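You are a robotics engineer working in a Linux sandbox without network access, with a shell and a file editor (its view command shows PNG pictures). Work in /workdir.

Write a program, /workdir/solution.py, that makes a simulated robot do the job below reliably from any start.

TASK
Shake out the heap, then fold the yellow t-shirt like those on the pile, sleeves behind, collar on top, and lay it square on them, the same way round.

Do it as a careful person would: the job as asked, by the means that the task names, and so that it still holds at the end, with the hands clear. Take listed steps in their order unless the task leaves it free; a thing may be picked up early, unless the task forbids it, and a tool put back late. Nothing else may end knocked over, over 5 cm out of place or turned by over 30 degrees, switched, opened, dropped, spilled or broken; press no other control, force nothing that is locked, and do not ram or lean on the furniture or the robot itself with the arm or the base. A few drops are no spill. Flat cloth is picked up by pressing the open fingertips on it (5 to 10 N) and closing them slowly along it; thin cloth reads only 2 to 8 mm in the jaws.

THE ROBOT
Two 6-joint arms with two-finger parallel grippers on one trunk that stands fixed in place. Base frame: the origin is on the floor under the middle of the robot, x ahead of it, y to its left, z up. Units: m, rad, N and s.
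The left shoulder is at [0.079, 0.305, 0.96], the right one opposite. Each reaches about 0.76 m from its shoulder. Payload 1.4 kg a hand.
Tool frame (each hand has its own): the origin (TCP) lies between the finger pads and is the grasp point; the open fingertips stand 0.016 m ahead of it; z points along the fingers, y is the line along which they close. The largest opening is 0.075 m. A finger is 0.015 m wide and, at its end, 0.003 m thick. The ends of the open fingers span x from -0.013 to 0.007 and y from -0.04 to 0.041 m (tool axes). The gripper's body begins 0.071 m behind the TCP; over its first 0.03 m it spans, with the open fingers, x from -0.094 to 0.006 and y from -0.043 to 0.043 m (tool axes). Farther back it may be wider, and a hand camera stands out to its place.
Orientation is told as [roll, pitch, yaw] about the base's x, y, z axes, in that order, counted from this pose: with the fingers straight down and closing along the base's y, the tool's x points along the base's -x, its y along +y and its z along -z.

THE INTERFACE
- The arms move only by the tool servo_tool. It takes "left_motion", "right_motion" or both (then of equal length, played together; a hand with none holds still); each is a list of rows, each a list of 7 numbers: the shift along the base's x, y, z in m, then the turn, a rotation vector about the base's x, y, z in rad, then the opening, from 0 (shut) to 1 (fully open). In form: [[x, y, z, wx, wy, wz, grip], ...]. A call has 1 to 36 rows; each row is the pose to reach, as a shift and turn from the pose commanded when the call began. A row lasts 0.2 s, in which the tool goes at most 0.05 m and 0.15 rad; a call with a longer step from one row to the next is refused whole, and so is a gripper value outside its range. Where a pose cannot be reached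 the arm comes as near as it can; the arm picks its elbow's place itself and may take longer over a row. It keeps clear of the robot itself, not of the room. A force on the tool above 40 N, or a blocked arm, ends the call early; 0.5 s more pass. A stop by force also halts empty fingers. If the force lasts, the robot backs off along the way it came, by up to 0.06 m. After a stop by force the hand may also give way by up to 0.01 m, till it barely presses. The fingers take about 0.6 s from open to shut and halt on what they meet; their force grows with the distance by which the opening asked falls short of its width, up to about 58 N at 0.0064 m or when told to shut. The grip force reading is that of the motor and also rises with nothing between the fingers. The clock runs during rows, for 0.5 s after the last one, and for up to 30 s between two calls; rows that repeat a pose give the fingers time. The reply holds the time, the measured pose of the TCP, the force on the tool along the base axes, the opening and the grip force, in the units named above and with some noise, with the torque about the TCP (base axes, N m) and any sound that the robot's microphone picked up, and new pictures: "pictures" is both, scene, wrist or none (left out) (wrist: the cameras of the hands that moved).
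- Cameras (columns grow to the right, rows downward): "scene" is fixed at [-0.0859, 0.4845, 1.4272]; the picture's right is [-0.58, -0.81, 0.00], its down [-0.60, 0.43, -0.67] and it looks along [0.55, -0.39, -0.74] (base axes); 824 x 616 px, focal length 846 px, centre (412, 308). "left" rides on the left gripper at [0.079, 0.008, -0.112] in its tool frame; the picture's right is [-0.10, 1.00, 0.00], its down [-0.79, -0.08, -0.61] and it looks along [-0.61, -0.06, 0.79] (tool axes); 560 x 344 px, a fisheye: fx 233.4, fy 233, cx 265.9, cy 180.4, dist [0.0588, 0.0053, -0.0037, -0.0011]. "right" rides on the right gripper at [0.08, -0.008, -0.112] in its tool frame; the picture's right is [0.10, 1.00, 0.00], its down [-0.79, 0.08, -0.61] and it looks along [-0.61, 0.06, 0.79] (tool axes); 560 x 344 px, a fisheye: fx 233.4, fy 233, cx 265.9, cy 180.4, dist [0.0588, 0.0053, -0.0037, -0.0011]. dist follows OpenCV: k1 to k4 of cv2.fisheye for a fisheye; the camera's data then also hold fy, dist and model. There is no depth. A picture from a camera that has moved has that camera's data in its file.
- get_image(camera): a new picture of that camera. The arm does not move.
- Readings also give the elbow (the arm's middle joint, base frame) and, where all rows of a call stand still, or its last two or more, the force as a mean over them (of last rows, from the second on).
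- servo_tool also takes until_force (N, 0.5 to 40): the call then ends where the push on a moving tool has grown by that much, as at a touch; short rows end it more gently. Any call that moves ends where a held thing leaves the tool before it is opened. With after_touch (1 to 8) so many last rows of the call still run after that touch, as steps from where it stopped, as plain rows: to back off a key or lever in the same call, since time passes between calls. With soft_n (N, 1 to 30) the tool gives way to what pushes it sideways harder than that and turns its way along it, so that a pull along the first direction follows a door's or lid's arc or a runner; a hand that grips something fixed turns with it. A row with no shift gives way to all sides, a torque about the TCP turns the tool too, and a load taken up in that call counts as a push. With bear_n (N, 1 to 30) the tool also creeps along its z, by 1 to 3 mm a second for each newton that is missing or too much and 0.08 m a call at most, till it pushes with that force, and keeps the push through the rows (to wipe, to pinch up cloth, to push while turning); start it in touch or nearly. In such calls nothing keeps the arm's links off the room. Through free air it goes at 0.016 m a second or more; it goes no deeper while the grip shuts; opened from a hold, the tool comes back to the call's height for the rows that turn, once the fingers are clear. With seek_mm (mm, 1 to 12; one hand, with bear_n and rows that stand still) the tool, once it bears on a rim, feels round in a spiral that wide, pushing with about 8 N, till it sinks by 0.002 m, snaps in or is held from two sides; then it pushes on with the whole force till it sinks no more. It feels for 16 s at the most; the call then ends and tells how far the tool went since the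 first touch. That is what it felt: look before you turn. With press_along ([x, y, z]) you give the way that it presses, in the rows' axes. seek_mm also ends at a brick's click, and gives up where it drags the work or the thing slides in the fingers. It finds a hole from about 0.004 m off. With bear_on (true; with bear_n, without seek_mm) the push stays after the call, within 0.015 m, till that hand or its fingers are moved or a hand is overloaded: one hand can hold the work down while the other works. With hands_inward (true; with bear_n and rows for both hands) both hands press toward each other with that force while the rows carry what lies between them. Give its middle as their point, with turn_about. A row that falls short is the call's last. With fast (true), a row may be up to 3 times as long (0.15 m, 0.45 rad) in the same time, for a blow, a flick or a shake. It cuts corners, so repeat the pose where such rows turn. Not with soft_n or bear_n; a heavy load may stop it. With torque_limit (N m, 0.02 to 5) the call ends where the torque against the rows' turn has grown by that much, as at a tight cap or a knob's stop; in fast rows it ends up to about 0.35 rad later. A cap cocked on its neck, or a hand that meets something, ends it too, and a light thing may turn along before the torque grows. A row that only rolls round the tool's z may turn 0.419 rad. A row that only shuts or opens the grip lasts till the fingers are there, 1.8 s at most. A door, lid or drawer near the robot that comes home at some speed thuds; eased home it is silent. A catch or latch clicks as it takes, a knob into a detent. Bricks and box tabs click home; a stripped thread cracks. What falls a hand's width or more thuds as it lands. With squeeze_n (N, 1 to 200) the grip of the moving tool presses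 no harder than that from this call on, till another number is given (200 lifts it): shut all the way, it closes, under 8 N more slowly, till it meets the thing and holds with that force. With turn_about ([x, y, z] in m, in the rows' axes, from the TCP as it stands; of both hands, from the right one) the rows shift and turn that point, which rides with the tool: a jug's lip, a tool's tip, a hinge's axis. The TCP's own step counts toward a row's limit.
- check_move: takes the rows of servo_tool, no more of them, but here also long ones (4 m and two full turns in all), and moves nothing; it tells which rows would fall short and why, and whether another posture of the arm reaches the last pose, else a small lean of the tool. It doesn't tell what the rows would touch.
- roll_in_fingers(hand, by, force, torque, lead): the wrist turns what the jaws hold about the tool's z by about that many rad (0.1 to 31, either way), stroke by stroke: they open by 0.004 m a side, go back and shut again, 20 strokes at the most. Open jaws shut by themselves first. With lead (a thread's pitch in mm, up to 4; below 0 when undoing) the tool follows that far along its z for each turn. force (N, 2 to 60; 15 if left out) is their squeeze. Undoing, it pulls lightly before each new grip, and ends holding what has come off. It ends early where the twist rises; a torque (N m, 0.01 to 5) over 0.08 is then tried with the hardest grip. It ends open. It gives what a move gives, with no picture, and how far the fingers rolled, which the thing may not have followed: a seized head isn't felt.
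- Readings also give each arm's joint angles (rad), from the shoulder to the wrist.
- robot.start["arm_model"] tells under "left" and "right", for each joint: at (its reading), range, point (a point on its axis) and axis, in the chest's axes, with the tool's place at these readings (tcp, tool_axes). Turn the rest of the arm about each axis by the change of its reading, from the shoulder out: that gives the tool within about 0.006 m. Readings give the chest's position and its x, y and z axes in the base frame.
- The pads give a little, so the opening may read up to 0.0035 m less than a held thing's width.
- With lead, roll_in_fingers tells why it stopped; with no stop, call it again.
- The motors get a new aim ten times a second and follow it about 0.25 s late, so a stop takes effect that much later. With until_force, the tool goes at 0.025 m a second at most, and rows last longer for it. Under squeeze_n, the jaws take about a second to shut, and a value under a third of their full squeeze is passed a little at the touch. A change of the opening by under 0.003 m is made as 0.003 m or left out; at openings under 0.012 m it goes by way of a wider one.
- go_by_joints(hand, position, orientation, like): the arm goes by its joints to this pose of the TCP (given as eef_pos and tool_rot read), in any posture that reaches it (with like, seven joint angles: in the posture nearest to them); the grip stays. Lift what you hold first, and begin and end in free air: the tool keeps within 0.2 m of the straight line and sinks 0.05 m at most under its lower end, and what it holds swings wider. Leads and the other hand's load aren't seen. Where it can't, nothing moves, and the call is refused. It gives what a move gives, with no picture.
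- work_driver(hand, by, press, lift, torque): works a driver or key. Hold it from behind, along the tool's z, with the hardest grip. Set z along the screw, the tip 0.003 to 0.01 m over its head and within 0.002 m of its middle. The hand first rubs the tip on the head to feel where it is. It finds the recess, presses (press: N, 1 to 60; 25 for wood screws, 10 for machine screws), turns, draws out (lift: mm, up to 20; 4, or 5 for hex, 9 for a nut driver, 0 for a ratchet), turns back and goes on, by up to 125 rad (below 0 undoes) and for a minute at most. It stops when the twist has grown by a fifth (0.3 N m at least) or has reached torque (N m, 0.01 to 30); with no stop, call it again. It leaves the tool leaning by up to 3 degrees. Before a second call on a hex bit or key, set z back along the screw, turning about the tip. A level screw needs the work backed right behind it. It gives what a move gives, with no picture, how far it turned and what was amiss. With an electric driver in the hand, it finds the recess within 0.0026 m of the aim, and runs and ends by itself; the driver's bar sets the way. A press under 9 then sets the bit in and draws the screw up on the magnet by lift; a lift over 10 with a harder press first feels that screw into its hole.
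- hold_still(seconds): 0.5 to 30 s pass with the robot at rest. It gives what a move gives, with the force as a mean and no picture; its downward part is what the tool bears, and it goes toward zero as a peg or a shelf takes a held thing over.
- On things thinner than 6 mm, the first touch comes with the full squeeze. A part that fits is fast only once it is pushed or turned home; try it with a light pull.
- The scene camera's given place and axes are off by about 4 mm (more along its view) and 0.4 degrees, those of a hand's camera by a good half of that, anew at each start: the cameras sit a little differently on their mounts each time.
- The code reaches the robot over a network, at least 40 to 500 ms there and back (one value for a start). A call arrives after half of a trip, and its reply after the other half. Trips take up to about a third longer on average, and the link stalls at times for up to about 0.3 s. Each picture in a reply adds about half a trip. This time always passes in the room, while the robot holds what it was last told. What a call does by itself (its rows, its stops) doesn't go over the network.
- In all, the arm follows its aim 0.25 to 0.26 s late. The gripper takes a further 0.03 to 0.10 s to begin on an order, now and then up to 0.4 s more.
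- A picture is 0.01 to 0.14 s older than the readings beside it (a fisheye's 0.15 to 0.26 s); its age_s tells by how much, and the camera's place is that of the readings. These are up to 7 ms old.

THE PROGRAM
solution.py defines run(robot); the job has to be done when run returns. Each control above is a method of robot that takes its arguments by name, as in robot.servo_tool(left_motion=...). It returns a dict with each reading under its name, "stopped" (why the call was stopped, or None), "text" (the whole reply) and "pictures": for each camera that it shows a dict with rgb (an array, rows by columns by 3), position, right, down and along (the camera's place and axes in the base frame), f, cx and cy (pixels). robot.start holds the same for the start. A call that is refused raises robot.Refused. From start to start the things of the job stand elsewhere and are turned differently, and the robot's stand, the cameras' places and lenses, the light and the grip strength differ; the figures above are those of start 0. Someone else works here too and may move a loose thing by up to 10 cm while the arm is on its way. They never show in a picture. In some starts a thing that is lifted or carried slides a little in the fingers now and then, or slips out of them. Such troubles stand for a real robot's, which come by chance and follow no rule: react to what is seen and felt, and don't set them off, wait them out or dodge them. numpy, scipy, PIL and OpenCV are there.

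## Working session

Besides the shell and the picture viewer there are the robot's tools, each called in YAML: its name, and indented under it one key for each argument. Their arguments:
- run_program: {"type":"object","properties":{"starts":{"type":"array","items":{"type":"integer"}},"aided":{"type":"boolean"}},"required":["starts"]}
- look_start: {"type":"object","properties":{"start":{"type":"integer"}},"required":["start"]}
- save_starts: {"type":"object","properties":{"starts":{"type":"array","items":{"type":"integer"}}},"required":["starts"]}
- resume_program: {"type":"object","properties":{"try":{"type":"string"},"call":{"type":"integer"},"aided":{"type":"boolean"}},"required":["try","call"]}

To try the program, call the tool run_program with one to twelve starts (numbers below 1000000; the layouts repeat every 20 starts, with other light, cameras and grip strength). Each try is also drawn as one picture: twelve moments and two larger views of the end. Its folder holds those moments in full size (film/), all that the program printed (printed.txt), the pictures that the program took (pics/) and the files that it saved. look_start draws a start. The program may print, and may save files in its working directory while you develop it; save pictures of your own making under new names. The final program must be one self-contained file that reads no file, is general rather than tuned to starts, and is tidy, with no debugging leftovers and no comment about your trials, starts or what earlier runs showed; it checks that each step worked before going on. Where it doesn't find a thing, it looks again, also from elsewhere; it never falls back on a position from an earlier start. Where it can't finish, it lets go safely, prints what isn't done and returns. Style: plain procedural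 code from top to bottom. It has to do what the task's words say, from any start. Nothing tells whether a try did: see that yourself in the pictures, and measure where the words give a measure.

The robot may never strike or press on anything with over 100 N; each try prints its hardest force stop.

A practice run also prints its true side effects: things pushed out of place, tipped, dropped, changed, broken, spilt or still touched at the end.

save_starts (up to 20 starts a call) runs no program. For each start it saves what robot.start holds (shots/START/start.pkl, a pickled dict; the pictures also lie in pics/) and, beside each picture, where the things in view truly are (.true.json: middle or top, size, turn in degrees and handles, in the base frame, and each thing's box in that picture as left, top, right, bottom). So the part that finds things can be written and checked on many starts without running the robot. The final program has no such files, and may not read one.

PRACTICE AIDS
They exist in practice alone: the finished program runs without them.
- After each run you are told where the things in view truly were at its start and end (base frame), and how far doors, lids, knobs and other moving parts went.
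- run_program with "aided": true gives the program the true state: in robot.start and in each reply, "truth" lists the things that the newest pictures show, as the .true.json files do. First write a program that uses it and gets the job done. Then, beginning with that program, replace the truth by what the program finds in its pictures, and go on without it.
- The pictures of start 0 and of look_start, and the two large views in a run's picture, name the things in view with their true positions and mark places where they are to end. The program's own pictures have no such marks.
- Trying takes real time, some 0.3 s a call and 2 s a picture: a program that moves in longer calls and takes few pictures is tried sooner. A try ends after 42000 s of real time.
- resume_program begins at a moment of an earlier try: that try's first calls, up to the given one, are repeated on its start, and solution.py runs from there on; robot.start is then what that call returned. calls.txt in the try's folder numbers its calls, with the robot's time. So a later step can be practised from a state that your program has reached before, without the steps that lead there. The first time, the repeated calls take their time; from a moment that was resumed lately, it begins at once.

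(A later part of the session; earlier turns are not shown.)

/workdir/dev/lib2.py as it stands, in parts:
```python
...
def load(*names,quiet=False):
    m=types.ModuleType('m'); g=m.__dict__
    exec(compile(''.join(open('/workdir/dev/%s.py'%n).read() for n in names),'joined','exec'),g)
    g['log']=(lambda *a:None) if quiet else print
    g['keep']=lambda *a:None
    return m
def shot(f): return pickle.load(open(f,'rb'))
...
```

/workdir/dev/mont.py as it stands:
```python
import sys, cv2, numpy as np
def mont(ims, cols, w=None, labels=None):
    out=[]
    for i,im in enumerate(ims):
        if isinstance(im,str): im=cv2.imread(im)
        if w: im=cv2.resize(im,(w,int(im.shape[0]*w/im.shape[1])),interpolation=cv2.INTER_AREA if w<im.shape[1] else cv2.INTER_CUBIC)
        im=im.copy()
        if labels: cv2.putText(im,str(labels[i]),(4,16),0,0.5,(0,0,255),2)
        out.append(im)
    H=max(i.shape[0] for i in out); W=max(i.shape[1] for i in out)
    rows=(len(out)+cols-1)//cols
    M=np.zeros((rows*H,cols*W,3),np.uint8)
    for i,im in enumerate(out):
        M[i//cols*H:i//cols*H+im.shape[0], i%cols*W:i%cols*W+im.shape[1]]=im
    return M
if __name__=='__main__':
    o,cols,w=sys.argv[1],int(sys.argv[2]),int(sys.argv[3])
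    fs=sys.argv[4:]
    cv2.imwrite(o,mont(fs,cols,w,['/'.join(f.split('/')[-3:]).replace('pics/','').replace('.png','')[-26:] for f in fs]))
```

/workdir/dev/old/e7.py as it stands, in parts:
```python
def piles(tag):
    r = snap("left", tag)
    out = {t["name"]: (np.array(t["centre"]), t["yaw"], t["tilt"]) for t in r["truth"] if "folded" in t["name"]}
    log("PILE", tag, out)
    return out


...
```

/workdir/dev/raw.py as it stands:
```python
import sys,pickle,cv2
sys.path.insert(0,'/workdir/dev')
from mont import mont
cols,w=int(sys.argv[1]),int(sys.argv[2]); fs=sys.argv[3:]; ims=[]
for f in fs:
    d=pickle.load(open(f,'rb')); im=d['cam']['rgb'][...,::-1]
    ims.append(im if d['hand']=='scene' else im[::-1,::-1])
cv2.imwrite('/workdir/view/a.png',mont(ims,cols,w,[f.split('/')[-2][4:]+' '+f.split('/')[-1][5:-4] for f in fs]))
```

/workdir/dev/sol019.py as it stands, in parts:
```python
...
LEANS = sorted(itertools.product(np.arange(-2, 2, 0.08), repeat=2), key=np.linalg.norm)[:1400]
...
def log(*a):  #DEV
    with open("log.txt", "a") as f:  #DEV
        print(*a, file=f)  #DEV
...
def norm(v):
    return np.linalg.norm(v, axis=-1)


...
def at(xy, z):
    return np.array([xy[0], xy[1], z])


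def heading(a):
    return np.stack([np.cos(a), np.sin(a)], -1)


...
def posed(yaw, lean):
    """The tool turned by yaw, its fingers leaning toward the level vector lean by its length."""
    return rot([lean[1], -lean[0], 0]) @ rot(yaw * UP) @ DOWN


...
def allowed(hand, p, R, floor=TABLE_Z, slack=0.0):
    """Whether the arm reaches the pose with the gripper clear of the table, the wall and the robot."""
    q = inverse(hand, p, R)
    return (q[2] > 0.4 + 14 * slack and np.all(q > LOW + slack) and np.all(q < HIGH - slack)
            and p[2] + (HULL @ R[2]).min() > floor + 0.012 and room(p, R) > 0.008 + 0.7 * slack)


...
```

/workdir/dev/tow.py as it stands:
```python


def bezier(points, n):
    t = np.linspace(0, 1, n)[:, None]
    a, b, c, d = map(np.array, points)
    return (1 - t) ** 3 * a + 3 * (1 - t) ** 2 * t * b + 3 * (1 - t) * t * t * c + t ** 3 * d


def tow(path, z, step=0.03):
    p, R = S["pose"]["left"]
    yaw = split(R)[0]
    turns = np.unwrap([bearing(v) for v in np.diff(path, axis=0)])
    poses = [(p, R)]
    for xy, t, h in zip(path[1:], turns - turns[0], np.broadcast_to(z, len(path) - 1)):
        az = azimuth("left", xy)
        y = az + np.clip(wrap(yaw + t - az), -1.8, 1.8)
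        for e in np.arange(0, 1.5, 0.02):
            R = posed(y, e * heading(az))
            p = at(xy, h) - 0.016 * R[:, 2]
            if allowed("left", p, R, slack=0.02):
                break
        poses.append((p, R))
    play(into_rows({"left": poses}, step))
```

```bash
cd /workdir; ls runs/014_start10 | grep shot | tr '\n' ' '; ls runs/019_start10 | grep shot | tail -12 | tr '\n' ' '; python3 dev/raw.py 4 440 $(ls runs/019_start10/shot_*{flipped,foot,towed,final}*.pkl runs/015_start10/shot*.pkl | sort) runs/019_start10/shot_*pileclose*; awk '/MOVE flip/{f=1} f{print}' runs/019_start10/log.txt | grep -v -E "eps|shift|TEXT" | cut -c1-215 | head -48
```

```text
shot_294_01_left_begin.pkl shot_297_02_left_hover.pkl shot_297_03_right_hover.pkl shot_302_04_left_shut.pkl shot_302_05_right_shut.pkl shot_306_06_scene_hang.pkl shot_306_07_right_hang.pkl shot_314_08_left_flipped.pkl shot_321_09_left_hover.pkl shot_326_10_left_shut.pkl shot_335_11_left_towed.pkl shot_342_12_left_pile.pkl shot_050_374_left_hover.pkl shot_051_374_right_hover.pkl shot_052_391_left_half.pkl shot_053_395_left_hover.pkl shot_054_395_right_hover.pkl shot_055_418_left_pile.pkl shot_056_421_left_pileclose.pkl shot_057_426_left_flipped.pkl shot_058_433_left_hover.pkl shot_059_449_left_foot.pkl shot_060_454_left_towed.pkl shot_061_461_left_final.pkl MOVE flip
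PINCH left (array([0.568, 0.321]), array([ 0.84 , -0.543])) (1.0011623301781092, array([0.142, 0.147]))
PINCH right (array([0.481, 0.187]), array([ 0.84 , -0.543])) (1.0128952508007192, array([0.434, 0.613]))
  t=395.8 (7s) left to [0.571 0.317 0.817] y1.0 [0.1 0.1] err [-0.002 -0.003  0.   ] [-0.001 -0.001  0.007] F [-11.6, -0.9, -1.1] open 0.0505   
  t=395.8 (7s) right to [0.481 0.179 0.816] y1.0 [0.4 0.6] err [-0.001 -0.002  0.003] [ 0.001 -0.002 -0.015] F [0.1, -0.5, 2.6] open 0.0498   
  t=397.9 (14s) left to [0.574 0.326 0.765] y1.0 [0.1 0.1] err [0.002 0.    0.002] [-0.    -0.001  0.002] F [-1.1, -0.4, 3.4] open 0.0505   
  t=397.9 (14s) right to [0.478 0.165 0.763] y1.0 [0.4 0.6] err [0.003 0.004 0.003] [ 0.009 -0.013  0.006] F [-8.8, -8.3, 5.0] open 0.0498   
  t=404.7 (147s) left to [0.597 0.314 0.753] y1.0 [0.1 0.1] err [0.007 0.001 0.004] [ 0.002 -0.031 -0.008] F [-3.0, 1.1, 8.4] open 0.0068   
  t=404.7 (147s) right to [0.504 0.158 0.754] y1.0 [0.4 0.6] err [0.009 0.015 0.009] [ 0.056 -0.03   0.009] F [-7.5, -7.1, 9.9] open 0.0068   
  t=408.5 (74s) left to [0.31  0.346 0.985] y1.6 [ 0.  -0.3] err [-0.     0.002 -0.005] [ 0.005  0.006 -0.005] F [4.2, 1.4, 2.0] open 0.0061   
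  t=408.5 (74s) right to [0.31  0.174 0.985] y1.6 [0.2 0.5] err [-0.001  0.    -0.005] [0.002 0.005 0.001] F [-4.3, -10.1, -4.5] open 0.0065   
  t=411.2 (64s) left to [0.495 0.346 0.775] y1.6 [-0.2 -0.3] err [ 0.    -0.001  0.003] [-0.014 -0.012 -0.002] F [-3.5, -1.3, 3.0] open 0.0061   
  t=411.2 (64s) right to [0.495 0.174 0.775] y1.6 [0.1 0.8] err [ 0.    -0.001  0.002] [-0.009 -0.004 -0.004] F [-8.8, -7.3, 2.3] open 0.0065   
  t=413.5 (43s) left to [0.519 0.358 0.895] y1.6 [ 0.  -0.2] err [-0.     0.001 -0.005] [0.015 0.006 0.002] F [-5.3, -2.8, -1.1] open 0.0403   
  t=413.5 (43s) right to [0.506 0.136 0.895] y1.6 [0.1 0.9] err [ 0.001 -0.002 -0.007] [-0.012  0.003  0.007] F [1.5, 1.7, -2.1] open 0.0403   
  t=418.0 (11s) left to [0.11  0.656 1.251] y-2.9 [0.1 0.8] err [ 0.001 -0.001  0.001] [ 0.003 -0.004 -0.007] F [1.0, 0.4, -2.9] open 0.0084   
  t=418.0 (11s) right to [ 0.38 -0.23  0.98] y0.3 [0. 0.] err [0.    0.001 0.001] [-0.001 -0.004 -0.001] F [5.4, 1.1, 1.3] open 0.0068   
SNAP 55 pile left [[0.352, 0.179, 0.753], [0.358, 0.349, 0.747], [0.392, 0.287, 0.747], [0.388, 0.178, 0.752]] [0.313, 0.284, 0.742] 0.31 0.789
FOLDED pale (array([0.063, 0.554]), array([0.609, 0.793])) score 0.75 print [ 0.003 -0.031] 0.0033599999999999997
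  t=421.5 (9s) left to [0.038 0.523 0.862] y2.5 [0. 0.] err [-0.001 -0.     0.   ] [ 0.002 -0.004  0.014] F [1.1, 0.6, 1.4] open 0.0084   
SNAP 56 pileclose left [[0.352, 0.179, 0.753], [0.358, 0.349, 0.747], [0.392, 0.287, 0.747], [0.388, 0.178, 0.752]] [0.313, 0.284, 0.742] 0.31 0.789
PILE (array([0.063, 0.554]), array([0.609, 0.793])) close (array([0.061, 0.546]), array([0.609, 0.793])) 0.5763771 true {'name': 'folded white t-shirt', 'centre': [0.048, 0.572, 0.771], 'size': [0.189, 0.229, 0.021]
  t=426.3 (11s) left to [0.407 0.204 1.251] y1.7 [ 0.8 -0.2] err [ 0.001 -0.002 -0.   ] [ 0.01   0.001 -0.009] F [-2.5, -0.3, -5.1] open 0.0084   
  t=426.3 (11s) right to [ 0.38 -0.23  0.98] y0.3 [0. 0.] err [ 0.    -0.     0.001] [-0.001 -0.003 -0.003] F [3.2, 1.3, 1.0] open 0.0068   
SNAP 57 flipped left [[0.352, 0.179, 0.753], [0.358, 0.349, 0.747], [0.392, 0.287, 0.747], [0.388, 0.178, 0.752]] [0.313, 0.284, 0.742] 0.31 0.789
FOLDED yellow (array([0.416, 0.258]), array([-1.,  0.])) score 0.81 print [-0.014 -0.015] 0.002508
MOVE tow
PINCH left (array([0.528, 0.258]), array([-1.,  0.])) (-1.5707963267948957, array([-0.04, -0.  ]))
  t=433.2 (17s) left to [0.524 0.261 0.816] y-1.6 [-0.  0.] err [-0.001  0.001  0.002] [-0.005 -0.003  0.007] F [-0.5, 0.6, 3.3] open 0.0502   
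  t=434.8 (13s) left to [0.524 0.259 0.764] y-1.6 [-0. -0.] err [0. 0. 0.] [-0.002 -0.005 -0.   ] F [-0.5, 0.8, 2.5] open 0.0502   
  t=441.7 (173s) left to [0.498 0.259 0.752] y-1.6 [-0. -0.] err [0.008 0.002 0.004] [ 0.021 -0.025 -0.005] F [-3.2, 0.7, 7.8] open 0.0053   
  t=449.1 (157s) left to [0.149 0.763 0.768] y1.7 [0.  0.1] err [ 0.002  0.003 -0.005] [ 0.003 -0.013 -0.015] F [1.7, 10.3, 0.1] open 0.003   
SNAP 59 foot left [[0.295, 0.888, 0.753], [0.317, 0.721, 0.749], [0.275, 0.776, 0.746], [0.258, 0.882, 0.752]] [0.353, 0.788, 0.742] 0.31 0.787
  t=454.8 (142s) left to [0.004 0.475 0.805] y2.5 [-0.4 -0.8] err [-0.    -0.005  0.006] [-0.029 -0.006  0.008] F [0.9, 1.3, 7.0] open 0.003   
SNAP 60 towed left [[0.023, 0.651, 0.781], [0.158, 0.551, 0.769], [0.082, 0.559, 0.788], [0.003, 0.624, 0.796]] [0.123, 0.615, 0.762] 0.28 0.831
  t=457.3 (65s) left to [0.02  0.507 0.925] y2.5 [-0.3 -0.5] err [-0.004  0.004 -0.006] [0.024 0.025 0.006] F [-0.2, 4.7, -0.4] open 0.0399   
FOLDED pale (array([0.063, 0.554]), array([0.609, 0.793])) score 0.75 print [ 0.003 -0.031] 0.0033599999999999997
  t=461.3 (90s) left to [0.071 0.66  1.251] y-2.7 [-0.   0.8] err [-0.001 -0.001  0.   ] [ 0.005  0.006 -0.   ] F [0.4, -1.4, -3.5] open 0.0076   
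  t=461.3 (90s) right to [ 0.38 -0.23  0.98] y0.3 [0. 0.] err [-0.001 -0.001  0.001] [-0.001  0.002 -0.005] F [-0.2, 0.0, 0.3] open 0.0068   
SNAP 61 final left [[0.026, 0.65, 0.773], [0.159, 0.549, 0.765], [0.084, 0.558, 0.786], [0.005, 0.627, 0.793]] [0.122, 0.611, 0.762] 0.29 0.83
FOLDED yellow (array([0.064, 0.537]), array([0.623, 0.783])) score 0.85 print [-0.013 -0.013] 0.002636
FINAL (array([-0.011, -0.013]), -0.017453292519943098) {'name': 'yellow t-shirt', 'centre': [0.042, 0.545, 0.791], 'corners': [[-0.082, 0.526, 0.799], [0.07, 0.431, 0.791], [0.184, 0.562, 0.759], [0.023, 0.677, 0.76
```

View /workdir/view/a.png

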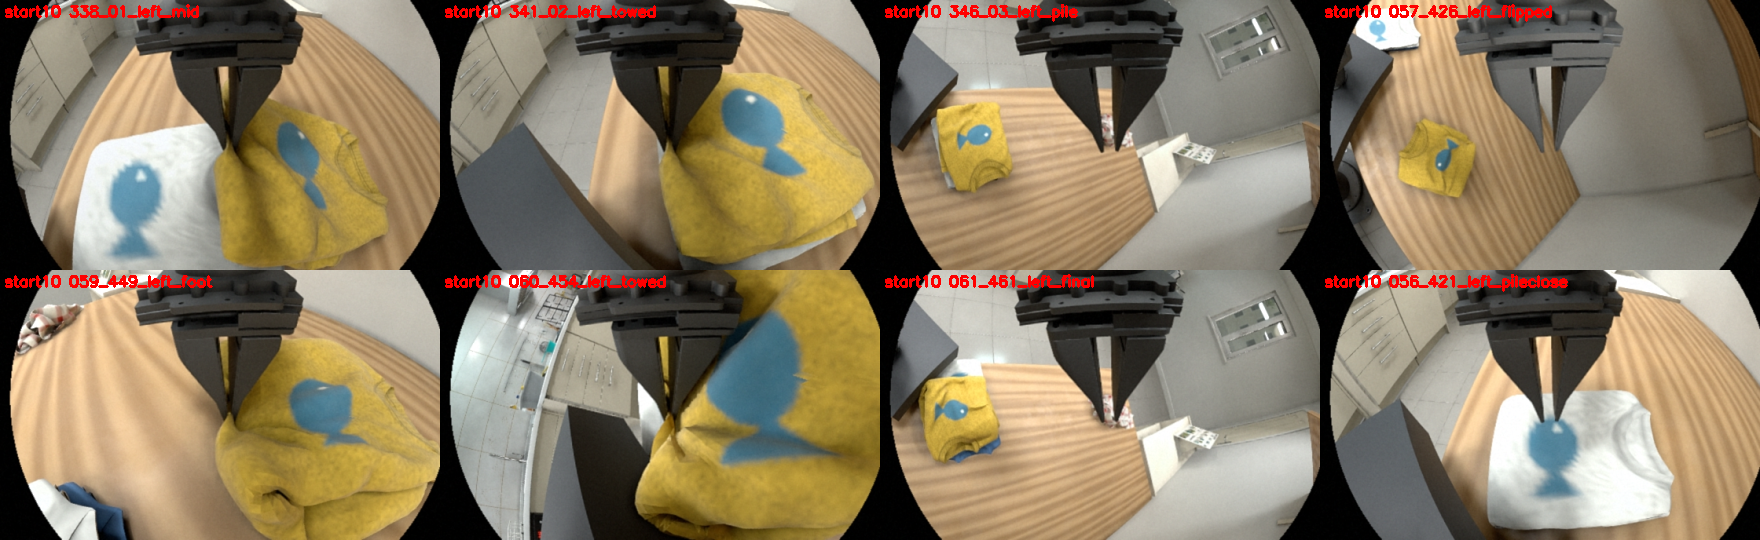

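```bash
cd /workdir; cut -c1-220 runs/015_start10/log.txt | head -14; sed -n 1,200p dev/tow.py | grep -n -E "interp|height|0\.8" | head; cat > /tmp/piles.py <<'E'
import sys; sys.path.insert(0,'/workdir/dev')
from lib2 import *
import json
m=load('m1','m2',quiet=True); globals().update({k:v for k,v in m.__dict__.items() if not k.startswith('__')})
P={}
for s in range(20):
    for f in sorted(glob.glob('/workdir/shots/%d/**/*.true.json'%s,recursive=True)):
        j=json.load(open(f)); j=j if isinstance(j,list) else j.get('things',j)
        for t in j:
            if 'white' in t['name']: P[s]=t
print(len(P), list(P.values())[:1])
pickle.dump(P,open('/tmp/piles.pkl','wb'))
E
python3 /tmp/piles.py; ls shots | head -30 | tr '\n' ' '; ls /tmp/*.py
```

```text
  t=338.4 (52.1s real) left to [0.085 0.618 0.837] err [-0.001 -0.001  0.001] [-0.001  0.011  0.004] F [0.8, 6.0, -1.8] open 0.0038 23.1   
SNAP mid left [[0.136, 0.794, 0.745], [0.223, 0.656, 0.744], [0.118, 0.716, 0.775], [0.094, 0.728, 0.761]] [0.216, 0.77, 0.742] 0.27 0.843
  t=341.1 (51.6s real) left to [-0.016  0.495  0.813] err [-0.001 -0.001 -0.   ] [-0.001  0.001  0.006] F [-2.8, 4.5, -0.9] open 0.0038 23.7   
SNAP towed left [[0.027, 0.694, 0.785], [0.117, 0.584, 0.79], [0.007, 0.604, 0.802], [-0.013, 0.621, 0.791]] [0.097, 0.674, 0.783] 0.29 0.822
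  t=343.4 (25.1s real) left to [-0.02   0.491  0.918] err [-0.001 -0.001 -0.   ] [-0.001 -0.001  0.002] F [0.6, -0.8, -3.8] open 0.0399 0.0   
  t=346.8 (7.3s real) left to [0.098 0.658 1.251] err [-0.001  0.002  0.   ] [-0.003  0.013  0.   ] F [-0.6, -3.3, -5.4] open 0.0087 0.1   
SNAP pile left [[0.027, 0.694, 0.785], [0.117, 0.584, 0.79], [0.007, 0.605, 0.802], [-0.013, 0.622, 0.791]] [0.097, 0.674, 0.783] 0.29 0.82
15 [{'name': 'folded white t-shirt', 'centre': [0.078, 0.584, 0.771], 'size': [0.189, 0.229, 0.021], 'yaw': -43.0, 'tilt': 0, 'foot_top_z': [0.761, 0.782]}]
0 1 10 11 12 13 14 15 16 17 18 19 2 3 4 5 6 7 8 9 /tmp/a.py
/tmp/piles.py
/tmp/q.py
/tmp/reach.py
/tmp/st2.py
/tmp/stitch.py
/tmp/t1.py
/tmp/t_body.py
/tmp/t_body2.py
/tmp/t_body3.py
/tmp/t_ch.py
/tmp/t_dry.py
/tmp/t_pile.py
/tmp/t_size.py
/tmp/t_tow.py
```

```bash
cd /workdir; cat /tmp/t_tow.py | head -40; python3 - <<'E'
import json,glob
for s in range(20):
    names={}
    for f in sorted(glob.glob('/workdir/shots/%d/**/*.true.json'%s,recursive=True)):
        j=json.load(open(f)); j=j if isinstance(j,list) else j.get('things',j)
        for t in j:
            if 'folded' in t['name']: names[t['name']]=(t['centre'],t['yaw'])
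    print(s,names)
E
```

```text
import sys; sys.path.insert(0,'/workdir/dev')
from lib2 import *
import json,time
m=load('m1','m2','m3','m4',quiet=True); ims=[]; names=[]
P=[(0.078,0.584,-43),(-0.026,0.585,-51),(0.045,0.658,-22),(0.031,0.655,-27),(0.049,0.563,-23),(0.042,0.565,-75),(0.089,0.601,-22),(0.04,0.641,-53),(0.095,0.602,-44),(0.0,0.7,-20)]
for x,y,a in P:
    pile=(np.array([x,y]),m.heading(np.radians(a+90))); t0=time.time()
    path,ang,left=m.tow_path(np.array([0.475,0.26]),np.array([1.,0]),pile)
    im=np.full(m.GRID.shape[:2]+(3,),230,np.uint8)
    box(m,im,pile,0.0945,-0.1145,0.1145,(0,150,0))
    for i in range(0,60,6): box(m,im,(path[i],m.heading(ang[i])),0.09,-0.21,0.012,(200,200-3*i,3*i))
    cv2.polylines(im,[np.int32([px(p) for p in path])],False,(0,0,255),1)
    cv2.circle(im,px([0.06,0.3]),310,(0,0,0),1)
    ims.append(crop(im,-0.2,0.8,0.0,1.1,0.7)); names.append('len %.2f r %.3f'%(left[0],m.norm(path-[0.06,0.3]).max()))
    print(path[-1]-(pile[0]-0.1025*pile[1]),np.degrees(ang[-1]-np.interp([0.3,0.22,0.15,0.08],left[::-1],ang[::-1])),time.time()-t0)
cv2.imwrite('/workdir/view/a.png',mont(ims,5,None,names))
0 {'folded white t-shirt': ([0.078, 0.584, 0.771], -43.0), 'folded blue t-shirt': ([0.082, 0.595, 0.75], -46.0)}
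1 {'folded white t-shirt': ([0.046, 0.622, 0.771], -60.0), 'folded blue t-shirt': ([0.053, 0.629, 0.75], -62.0)}
2 {'folded white t-shirt': ([0.011, 0.572, 0.771], -47.0)}
3 {'folded white t-shirt': ([0.0, 0.594, 0.771], -48.0), 'folded blue t-shirt': ([0.007, 0.601, 0.75], -51.0)}
4 {'folded white t-shirt': ([0.089, 0.601, 0.771], -22.0), 'folded blue t-shirt': ([0.09, 0.611, 0.75], -24.0)}
5 {}
6 {}
7 {}
8 {}
9 {}
10 {'folded white t-shirt': ([0.048, 0.572, 0.771], -40.0), 'folded blue t-shirt': ([0.05, 0.586, 0.75], -42.0)}
11 {'folded white t-shirt': ([0.095, 0.602, 0.771], -44.0), 'folded blue t-shirt': ([0.099, 0.612, 0.75], -47.0)}
12 {'folded white t-shirt': ([-0.026, 0.585, 0.771], -51.0), 'folded blue t-shirt': ([-0.018, 0.591, 0.75], -53.0)}
13 {'folded white t-shirt': ([0.04, 0.641, 0.771], -53.0), 'folded blue t-shirt': ([0.05, 0.645, 0.75], -56.0)}
14 {'folded white t-shirt': ([0.045, 0.658, 0.771], -22.0), 'folded blue t-shirt': ([0.045, 0.669, 0.75], -25.0)}
15 {'folded white t-shirt': ([0.031, 0.655, 0.771], -27.0), 'folded blue t-shirt': ([0.03, 0.669, 0.75], -30.0)}
16 {'folded white t-shirt': ([0.066, 0.591, 0.771], -40.0), 'folded blue t-shirt': ([0.069, 0.605, 0.75], -42.0)}
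17 {'folded white t-shirt': ([0.049, 0.563, 0.771], -23.0), 'folded blue t-shirt': ([0.049, 0.574, 0.75], -26.0)}
18 {'folded white t-shirt': ([0.032, 0.614, 0.771], -32.0), 'folded blue t-shirt': ([0.031, 0.63, 0.75], -35.0)}
19 {'folded white t-shirt': ([0.042, 0.565, 0.771], -75.0), 'folded blue t-shirt': ([0.046, 0.573, 0.75], -78.0)}
```

```bash
cd /workdir; cat > /tmp/piles.py <<'E'
import sys; sys.path.insert(0,'/workdir/dev')
from lib2 import *
m=load('m1','m2',quiet=True); globals().update({k:v for k,v in m.__dict__.items() if not k.startswith('__')})
P=pickle.load(open('/tmp/piles.pkl','rb'))
for s in range(5,10):
    for f in sorted(glob.glob('/workdir/runs/019_start%d/shot*.pkl'%s))[:8]:
        d=shot(f)
        if d.get('pile'): P[s]=d['pile']
pickle.dump(P,open('/tmp/piles.pkl','wb'))
for s in sorted(P):
    c=np.array(P[s]['centre'][:2]); a=np.radians(P[s]['yaw']+90); out=['%2d %s %3.0f'%(s,c,np.degrees(a))]
    for off in ((0,0),(0.012,-0.025)):
        g=c+off-0.1025*heading(a); out.append('| g %s'%g)
        for z in (0.8,0.82,0.84):
            r=[]
            for yaw in (a+np.pi/2,):
              for e in LEANS:
                R=posed(yaw,e); p=at(g,z)-0.016*R[:,2]
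                if allowed('left',p,R,floor=0.81): r.append('%.2f'%norm(e)); break
              else: r.append('X')
            out.append('/'.join(r))
    print(*out)
E
python3 /tmp/piles.py
```

```text
 0 [0.078 0.584]  47 | g [0.008 0.509] 0.00 0.00 0.00 | g [0.02  0.484] 0.00 0.00 0.00
 1 [0.046 0.622]  30 | g [-0.043  0.571] 0.00 0.00 0.00 | g [-0.031  0.546] 0.00 0.00 0.00
 2 [0.011 0.572]  43 | g [-0.064  0.502] 0.00 0.00 0.00 | g [-0.052  0.477] 0.00 0.00 0.00
 3 [0.    0.594]  42 | g [-0.076  0.525] 0.00 0.00 0.00 | g [-0.064  0.5  ] 0.00 0.00 0.00
 4 [0.089 0.601]  68 | g [0.051 0.506] 0.00 0.00 0.00 | g [0.063 0.481] 0.00 0.00 0.00
 6 [0.026 0.636]  64 | g [-0.019  0.544] 0.00 0.00 0.00 | g [-0.007  0.519] 0.00 0.00 0.00
 7 [0.07  0.641]  32 | g [-0.017  0.587] 0.00 0.00 0.00 | g [-0.005  0.562] 0.00 0.00 0.00
 8 [0.069 0.629]  18 | g [-0.028  0.597] 0.00 0.00 0.00 | g [-0.016  0.572] 0.00 0.00 0.00
10 [0.048 0.572]  50 | g [-0.018  0.493] 0.00 0.00 0.00 | g [-0.006  0.468] 0.16 0.00 0.00
11 [0.095 0.602]  46 | g [0.024 0.528] 0.00 0.00 0.00 | g [0.036 0.503] 0.00 0.00 0.00
12 [-0.026  0.585]  39 | g [-0.106  0.52 ] 0.00 0.00 0.00 | g [-0.094  0.495] 0.00 0.00 0.00
13 [0.04  0.641]  37 | g [-0.042  0.579] 0.00 0.00 0.00 | g [-0.03   0.554] 0.00 0.00 0.00
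14 [0.045 0.658]  68 | g [0.007 0.563] 0.00 0.00 0.00 | g [0.019 0.538] 0.00 0.00 0.00
15 [0.031 0.655]  63 | g [-0.016  0.564] 0.00 0.00 0.00 | g [-0.004  0.539] 0.00 0.00 0.00
16 [0.066 0.591]  50 | g [0.    0.512] 0.00 0.00 0.00 | g [0.012 0.487] 0.00 0.00 0.00
17 [0.049 0.563]  67 | g [0.009 0.469] 0.16 0.00 0.00 | g [0.021 0.444] X X X
18 [0.032 0.614]  58 | g [-0.022  0.527] 0.00 0.00 0.00 | g [-0.01   0.502] 0.00 0.00 0.00
19 [0.042 0.565]  15 | g [-0.057  0.538] 0.00 0.00 0.00 | g [-0.045  0.513] 0.00 0.00 0.00
```

```bash
cd /workdir; cat > /tmp/st3.py <<'E'
import pickle,numpy as np,cv2
out=pickle.load(open('/tmp/stitch.pkl','rb'))
for o in out:
    A=np.log(o['A']+5)[8:29]
    r=(A[:-8]+A[8:])/2-A[4:-4]
    r=np.maximum(np.maximum(r[:-2],r[1:-1]),r[2:])
    o['q']=np.quantile(r,0.2,axis=1).max()
    o['tot']=o['score']+8*min(o['q'],0.05)
for o in sorted(out,key=lambda o:-o['tot'])[18:58]:
    print('%-30s %s true %.3f ids %s score %.2f body %.2f w %.3f | q %.3f tot %.2f'%(o['f'],'T' if o['true']<0.04 else ' ',o['true'],o['ids'],o['score'],o['body'],o['w'],o['q'],o['tot']))
E
python3 /tmp/st3.py; cat dev/ed.py; cat /tmp/t_dry.py; cat dev/fake2.py | head -70
```

```text
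start8 026_191_after_pair      T true 0.005 ids [1, 0] score 0.80 body 1.00 w 0.309 | q 0.065 tot 1.20
start11 013_098_after_pair     T true 0.029 ids [1, 0] score 0.90 body 1.00 w 0.284 | q 0.025 tot 1.09
start10 028_205_after_None     T true 0.008 ids [1, 0] score 0.94 body 1.00 w 0.302 | q 0.012 tot 1.03
start3 028_212_after_pair      T true 0.013 ids [1, 0] score 0.84 body 1.00 w 0.306 | q 0.024 tot 1.03
start9 031_208_after_pair        true 0.069 ids [0, 1] score 0.77 body 0.95 w 0.310 | q 0.021 tot 0.94
start10 024_175_after_None     T true 0.008 ids [1, 0] score 0.90 body 1.00 w 0.304 | q 0.004 tot 0.93
start11 020_135_after_None     T true 0.027 ids [1, 0] score 0.68 body 1.00 w 0.250 | q 0.027 tot 0.89
start10 021_165_after_pair     T true 0.024 ids [1, 0] score 0.48 body 1.00 w 0.269 | q 0.059 tot 0.88
start7 025_196_after_change      true 0.048 ids [1, 0] score 0.47 body 0.97 w 0.264 | q 0.077 tot 0.87
start2 015_134_after_pair      T true 0.016 ids [0, 1] score 0.49 body 0.91 w 0.276 | q 0.047 tot 0.87
start1 033_228_after_hem       T true 0.007 ids [0, 1] score 0.87 body 1.00 w 0.323 | q -0.006 tot 0.82
start3 032_240_after_hem       T true 0.024 ids [1, 0] score 0.77 body 1.00 w 0.327 | q -0.000 tot 0.77
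start8 026_191_after_pair        true 0.307 ids [0, 3] score 0.72 body 1.00 w 0.278 | q 0.007 tot 0.77
start11 026_196_after_tip      T true 0.014 ids [0, 1] score 0.36 body 0.76 w 0.302 | q 0.050 tot 0.76
start2 026_193_after_pair      T true 0.026 ids [0, 1] score 0.71 body 0.97 w 0.298 | q 0.005 tot 0.75
start3 028_212_after_pair        true 0.316 ids [2, 1] score 0.76 body 0.96 w 0.311 | q -0.005 tot 0.72
start7 025_196_after_change      true 0.333 ids [0, 3] score 0.77 body 0.98 w 0.348 | q -0.007 tot 0.71
start3 024_184_after_pair        true 0.202 ids [1, 2] score 0.71 body 0.96 w 0.356 | q -0.002 tot 0.69
start4 013_094_after_pair        true 0.309 ids [4, 3] score 0.61 body 0.90 w 0.303 | q 0.009 tot 0.69
start2 015_134_after_pair        true 0.341 ids [3, 0] score 0.67 body 0.97 w 0.343 | q 0.001 tot 0.68
start10 020_144_after_pair       true 0.331 ids [0, 3] score 0.60 body 0.94 w 0.331 | q 0.009 tot 0.68
start6 025_185_after_pair      T true 0.039 ids [0, 1] score 0.71 body 1.00 w 0.279 | q -0.004 tot 0.68
start10 032_237_after_None       true 0.355 ids [0, 3] score 0.62 body 1.00 w 0.352 | q 0.005 tot 0.66
start6 023_138_after_None        true 0.160 ids [2, 1] score 0.57 body 0.92 w 0.354 | q 0.012 tot 0.66
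start2 026_193_after_pair        true 0.328 ids [1, 2] score 0.60 body 0.96 w 0.318 | q 0.007 tot 0.65
start5 028_200_after_pair        true 0.314 ids [0, 3] score 0.68 body 0.97 w 0.287 | q -0.004 tot 0.64
start2 035_254_after_tip         true 0.390 ids [3, 4] score 0.59 body 0.94 w 0.247 | q 0.006 tot 0.64
start6 020_134_after_pair        true 0.159 ids [2, 1] score 0.56 body 0.92 w 0.353 | q 0.009 tot 0.64
start1 029_203_after_pair        true 0.320 ids [1, 2] score 0.67 body 0.94 w 0.309 | q -0.004 tot 0.64
start11 030_227_after_pair       true 0.341 ids [3, 0] score 0.68 body 0.99 w 0.341 | q -0.006 tot 0.63
start10 028_205_after_None       true 0.357 ids [0, 3] score 0.60 body 1.00 w 0.349 | q 0.004 tot 0.63
start5 010_070_after_pair        true 0.375 ids [3, 4] score 0.54 body 0.85 w 0.302 | q 0.011 tot 0.63
start7 029_226_after_hem         true 0.318 ids [1, 2] score 0.68 body 0.97 w 0.318 | q -0.007 tot 0.62
start11 009_066_after_pair     T true 0.032 ids [0, 1] score 0.68 body 0.95 w 0.307 | q -0.008 tot 0.62
start11 013_098_after_pair       true 0.350 ids [0, 3] score 0.53 body 0.94 w 0.347 | q 0.010 tot 0.61
start7 038_262_after_None        true 0.311 ids [1, 2] score 0.67 body 0.97 w 0.314 | q -0.007 tot 0.61
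start2 032_223_after_None        true 0.320 ids [1, 2] score 0.58 body 0.97 w 0.300 | q 0.004 tot 0.61
start1 024_170_after_pair        true 0.272 ids [0, 3] score 0.65 body 0.95 w 0.302 | q -0.005 tot 0.61
start2 032_223_after_None      T true 0.033 ids [0, 1] score 0.61 body 0.96 w 0.301 | q 0.000 tot 0.61
start10 017_134_after_pair       true 0.207 ids [3, 0] score 0.47 body 0.88 w 0.326 | q 0.017 tot 0.60
def sub(p,a,b,n=1):
    p='/workdir/dev/%s.py'%p
    s=open(p).read(); assert s.count(a)>=1,(p,a); assert n==0 or s.count(a)==1,('many',p,a); open(p,'w').write(s.replace(a,b))
def between(p,a,b,new):
    p='/workdir/dev/%s.py'%p
    s=open(p).read(); i=s.index(a); j=s.index(b,i+1) if b else len(s); open(p,'w').write(s[:i]+new+s[j:])
import sys; sys.path.insert(0,'/workdir/dev')
from fake2 import *
import time
m=setup(); r=begin(m)
def stage(s): print('==',s); m.look(0)
t0=time.time(); r.verbose=True
stage('tip'); v=view_of(m,'007_start0/shot_*heap.pkl'); held=m.lay_by_tip(v,m.find_tips(v),[],[])
stage('ends'); g=m.share_out((np.array([0.42,0.55]),np.array([0,-1.])),(np.array([0.42,0.05]),np.array([0,1.]))); held=m.lay_by_pair(v,g)
stage('peak'); v=view_of(m,'007_start10/shot_*first.pkl'); tips=m.find_tips(v); g=m.share_out(m.nearest(tips,[0.3,0.2]),m.nearest(tips,[0.63,0.5])); held=m.lay_by_pair(v,g)
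r.verbose=True
stage('hem'); v=view_of(m,'007_start10/shot_*second.pkl'); fr,w=m.find_hem(v,m.find_tips(v)); c=[(m.world([u,m.ends_at(v,fr,u)[0]],fr),fr[1]) for u in (w/2-0.02,0.02-w/2)]
g=m.share_out(*c); m.lay_by_hem(v,g)
stage('change'); held=m.change_hands(v,g)
stage('hem2'); a,b=m.heading(1.6),m.heading(0.03); g=m.share_out((held[0]-0.02*a,a),(held[1]-0.02*b,b)); print(g); m.lay_by_hem(v,g)
stage('sleeve'); v=view_of(m,'009_start10/shot_*laid.pkl'); fr=m.square_up(v,m.find_hem(v,m.find_tips(v))[0],(1,-1)); m.log=print; print(m.lies_flat(v,fr,1)); m.log=lambda *a:None
for s in (1,-1):
    p=m.outermost(v,fr,s,(0.22,0.44)); m.fold_in(v,fr,s,p,0.32,(0.3,0.38)); stage('corner'); m.fold_in(v,fr,s,np.array([s*0.155,0.028]),0.028,(0,0.05)); stage('x')
v=view_of(m,'009_start10/shot_*corner0.pkl'); v2=view_of(m,'013_start10/shot_*half.pkl',0.755); m.overview=lambda *a:v2
m.fold_in_half(v,fr); stage('flip'); m.turn_face_up(v2,fr)
v3=view_of(m,'014_start10/shot_*flipped.pkl',0.755); m.overview=lambda *a:v3
for x,y,a in [(0.045,0.658,-22),(0.049,0.563,-23),(0.042,0.565,-75),(-0.026,0.585,-51)]:
    print('== stack'); pile=(np.array([x,y]),m.heading(np.radians(a+90))); m.pile_in=lambda c:pile
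    ff=m.fit_folded; m.fit_folded=lambda votes,g,reach:(1,pile) if reach==0.04 else ff(votes,g,reach)
    m.stack(); m.fit_folded=ff
print(time.time()-t0)
"""A robot that only checks row limits, reach and how near the arms come."""
import sys; sys.path.insert(0,'/workdir/dev')
from lib2 import *
from scipy.spatial.transform import Rotation as Rt
def skeleton(m,h,p,R):
    q=m.inverse(h,p,R); out=m.at(m.heading(q[0]),0); w=lambda a:np.sin(a)*out+np.cos(a)*m.UP
    a=m.BASE[h]+0.02*out; b=a+0.264*w(q[1]); c=b+0.2522*w(q[1]+q[2]-0.24); d=p-R@m.TOOL; e=p+R@[-0.044,0,-0.08]
    return np.vstack([np.linspace(u,v,8) for u,v in ((a,b),(b,c),(c,d),(d,e),(e,p))]+[p+m.HULL@R.T])
class Fake:
    class Refused(Exception): pass
    def __init__(s,m,sid=10):
        s.m=m; s.start=pickle.load(open(f'/workdir/shots/{sid}/start.pkl','rb')); s.r=dict(s.start); s.r['stopped']=None; s.r['text']=''; s.cam=None; s.verbose=True
        s.pose={h:(np.array(s.r[h+'_eef_pos']),Rt.from_euler('xyz',s.r[h+'_tool_rot']).as_matrix()@m.DOWN) for h in m.HANDS}
    def servo_tool(s,fast=False,**k):
        m=s.m; hs=[h for h in m.HANDS if h+'_motion' in k]; n=len(k[hs[0]+'_motion']); assert n<=36
        p0=dict(s.pose); near=1; notes=set()
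        for i in range(n):
            for h in hs:
                r=k[h+'_motion'][i]; p=p0[h][0]+r[:3]; R=m.rot(r[3:6])@p0[h][1]; f=3 if fast else 1
                assert 0<=r[6]<=1
                assert np.linalg.norm(p-s.pose[h][0])<=0.05*f,('step',p,s.pose[h][0]); assert np.linalg.norm(m.rotvec(R@s.pose[h][1].T))<=0.15*f,'turn'
                q=m.inverse(h,p,R)
                if np.any(q<m.LOW-0.025) or np.any(q>m.HIGH+0.025) or q[2]<0.25: notes.add('OUT %s %s %s'%(h,p.round(2),q.round(2)))
                if m.room(p,R)<0.004: notes.add('ROOM %s %.3f'%(h,m.room(p,R)))
                if p[2]<0.745: notes.add('LOW '+h)
                s.pose[h]=(p,R); s.r[h+'_opening']=max(0.004,r[6]*0.075)
            near=min(near,m.clearance(s.pose))
        for h in hs:
            p,R=s.pose[h]; s.r[h+'_eef_pos']=list(p); s.r[h+'_tool_rot']=list(Rt.from_matrix(R@m.DOWN).as_euler('xyz'))
        s.r['t']+=0.2*n+0.7
        if s.verbose or notes or near<0.02: print('  t=%.1f n=%d'%(s.r['t'],n),*['%s %s y%.1f l%s'%(h[0],s.pose[h][0].round(3),m.split(s.pose[h][1])[0],m.split(s.pose[h][1])[1].round(1)) for h in hs],'near %.3f'%near,list(notes)[:2] or '')
        return dict(s.r)
    def get_image(s,camera): return dict(pictures={camera:s.start['pictures'][camera]})
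def setup(verbose=True):
    m=load('m1','m2','m3','m4',quiet=True); m.snap=lambda *a:None
    m.shift_of=lambda *a:(np.zeros(2),1); m.side_seen=lambda *a:0.097
    return m
def view_of(m,f,z=0.744,eps=None):
    old=dict(m.S); cam=cam_of(m,shot(glob.glob('/workdir/runs/'+f)[0])); v=m.read_view([cam],z); m.S.update(old); return v
def begin(m,verbose=True):
    r=Fake(m); r.verbose=verbose
    m.S.update(robot=r,reply=r.r,grip={h:1. for h in m.HANDS},pile=None,weight=np.eye(3)*400,evidence=np.zeros(3),limit=1e9)
    m.S['origin']={h:m.measured(h) for h in m.HANDS}
    return r
```

```bash
cd /workdir/dev; wc -l m1 m2 devlog m3 m4; cat m1
```

```text
0 totalwc: m1: No such file or directory
wc: m2: No such file or directory
wc: devlog: No such file or directory
wc: m3: No such file or directory
wc: m4: No such file or directory
cat: m1: No such file or directory
```

```bash
cd /workdir/dev; cat m2; cat devlog
```

```text
cat: m2: No such file or directory
cat: devlog: No such file or directory
```

```bash
cd /workdir/dev; cat m3
```

```text
cat: m3: No such file or directory
```

```bash
cd /workdir/dev; cat m4; cat ed.py; cat mk.sh
```

```text
def sub(p,a,b,n=1):
    p='/workdir/dev/%s.py'%p
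    s=open(p).read(); assert s.count(a)>=1,(p,a); assert n==0 or s.count(a)==1,('many',p,a); open(p,'w').write(s.replace(a,b))
def between(p,a,b,new):
    p='/workdir/dev/%s.py'%p
    s=open(p).read(); i=s.index(a); j=s.index(b,i+1) if b else len(s); open(p,'w').write(s[:i]+new+s[j:])
#!/bin/bash
cd /workdir/dev; f=""; for n in m1 m2 devlog m3 m4 "$@"; do f="$f $n.py"; done; cat $f > ../solution.pycat: m4: No such file or directory
```

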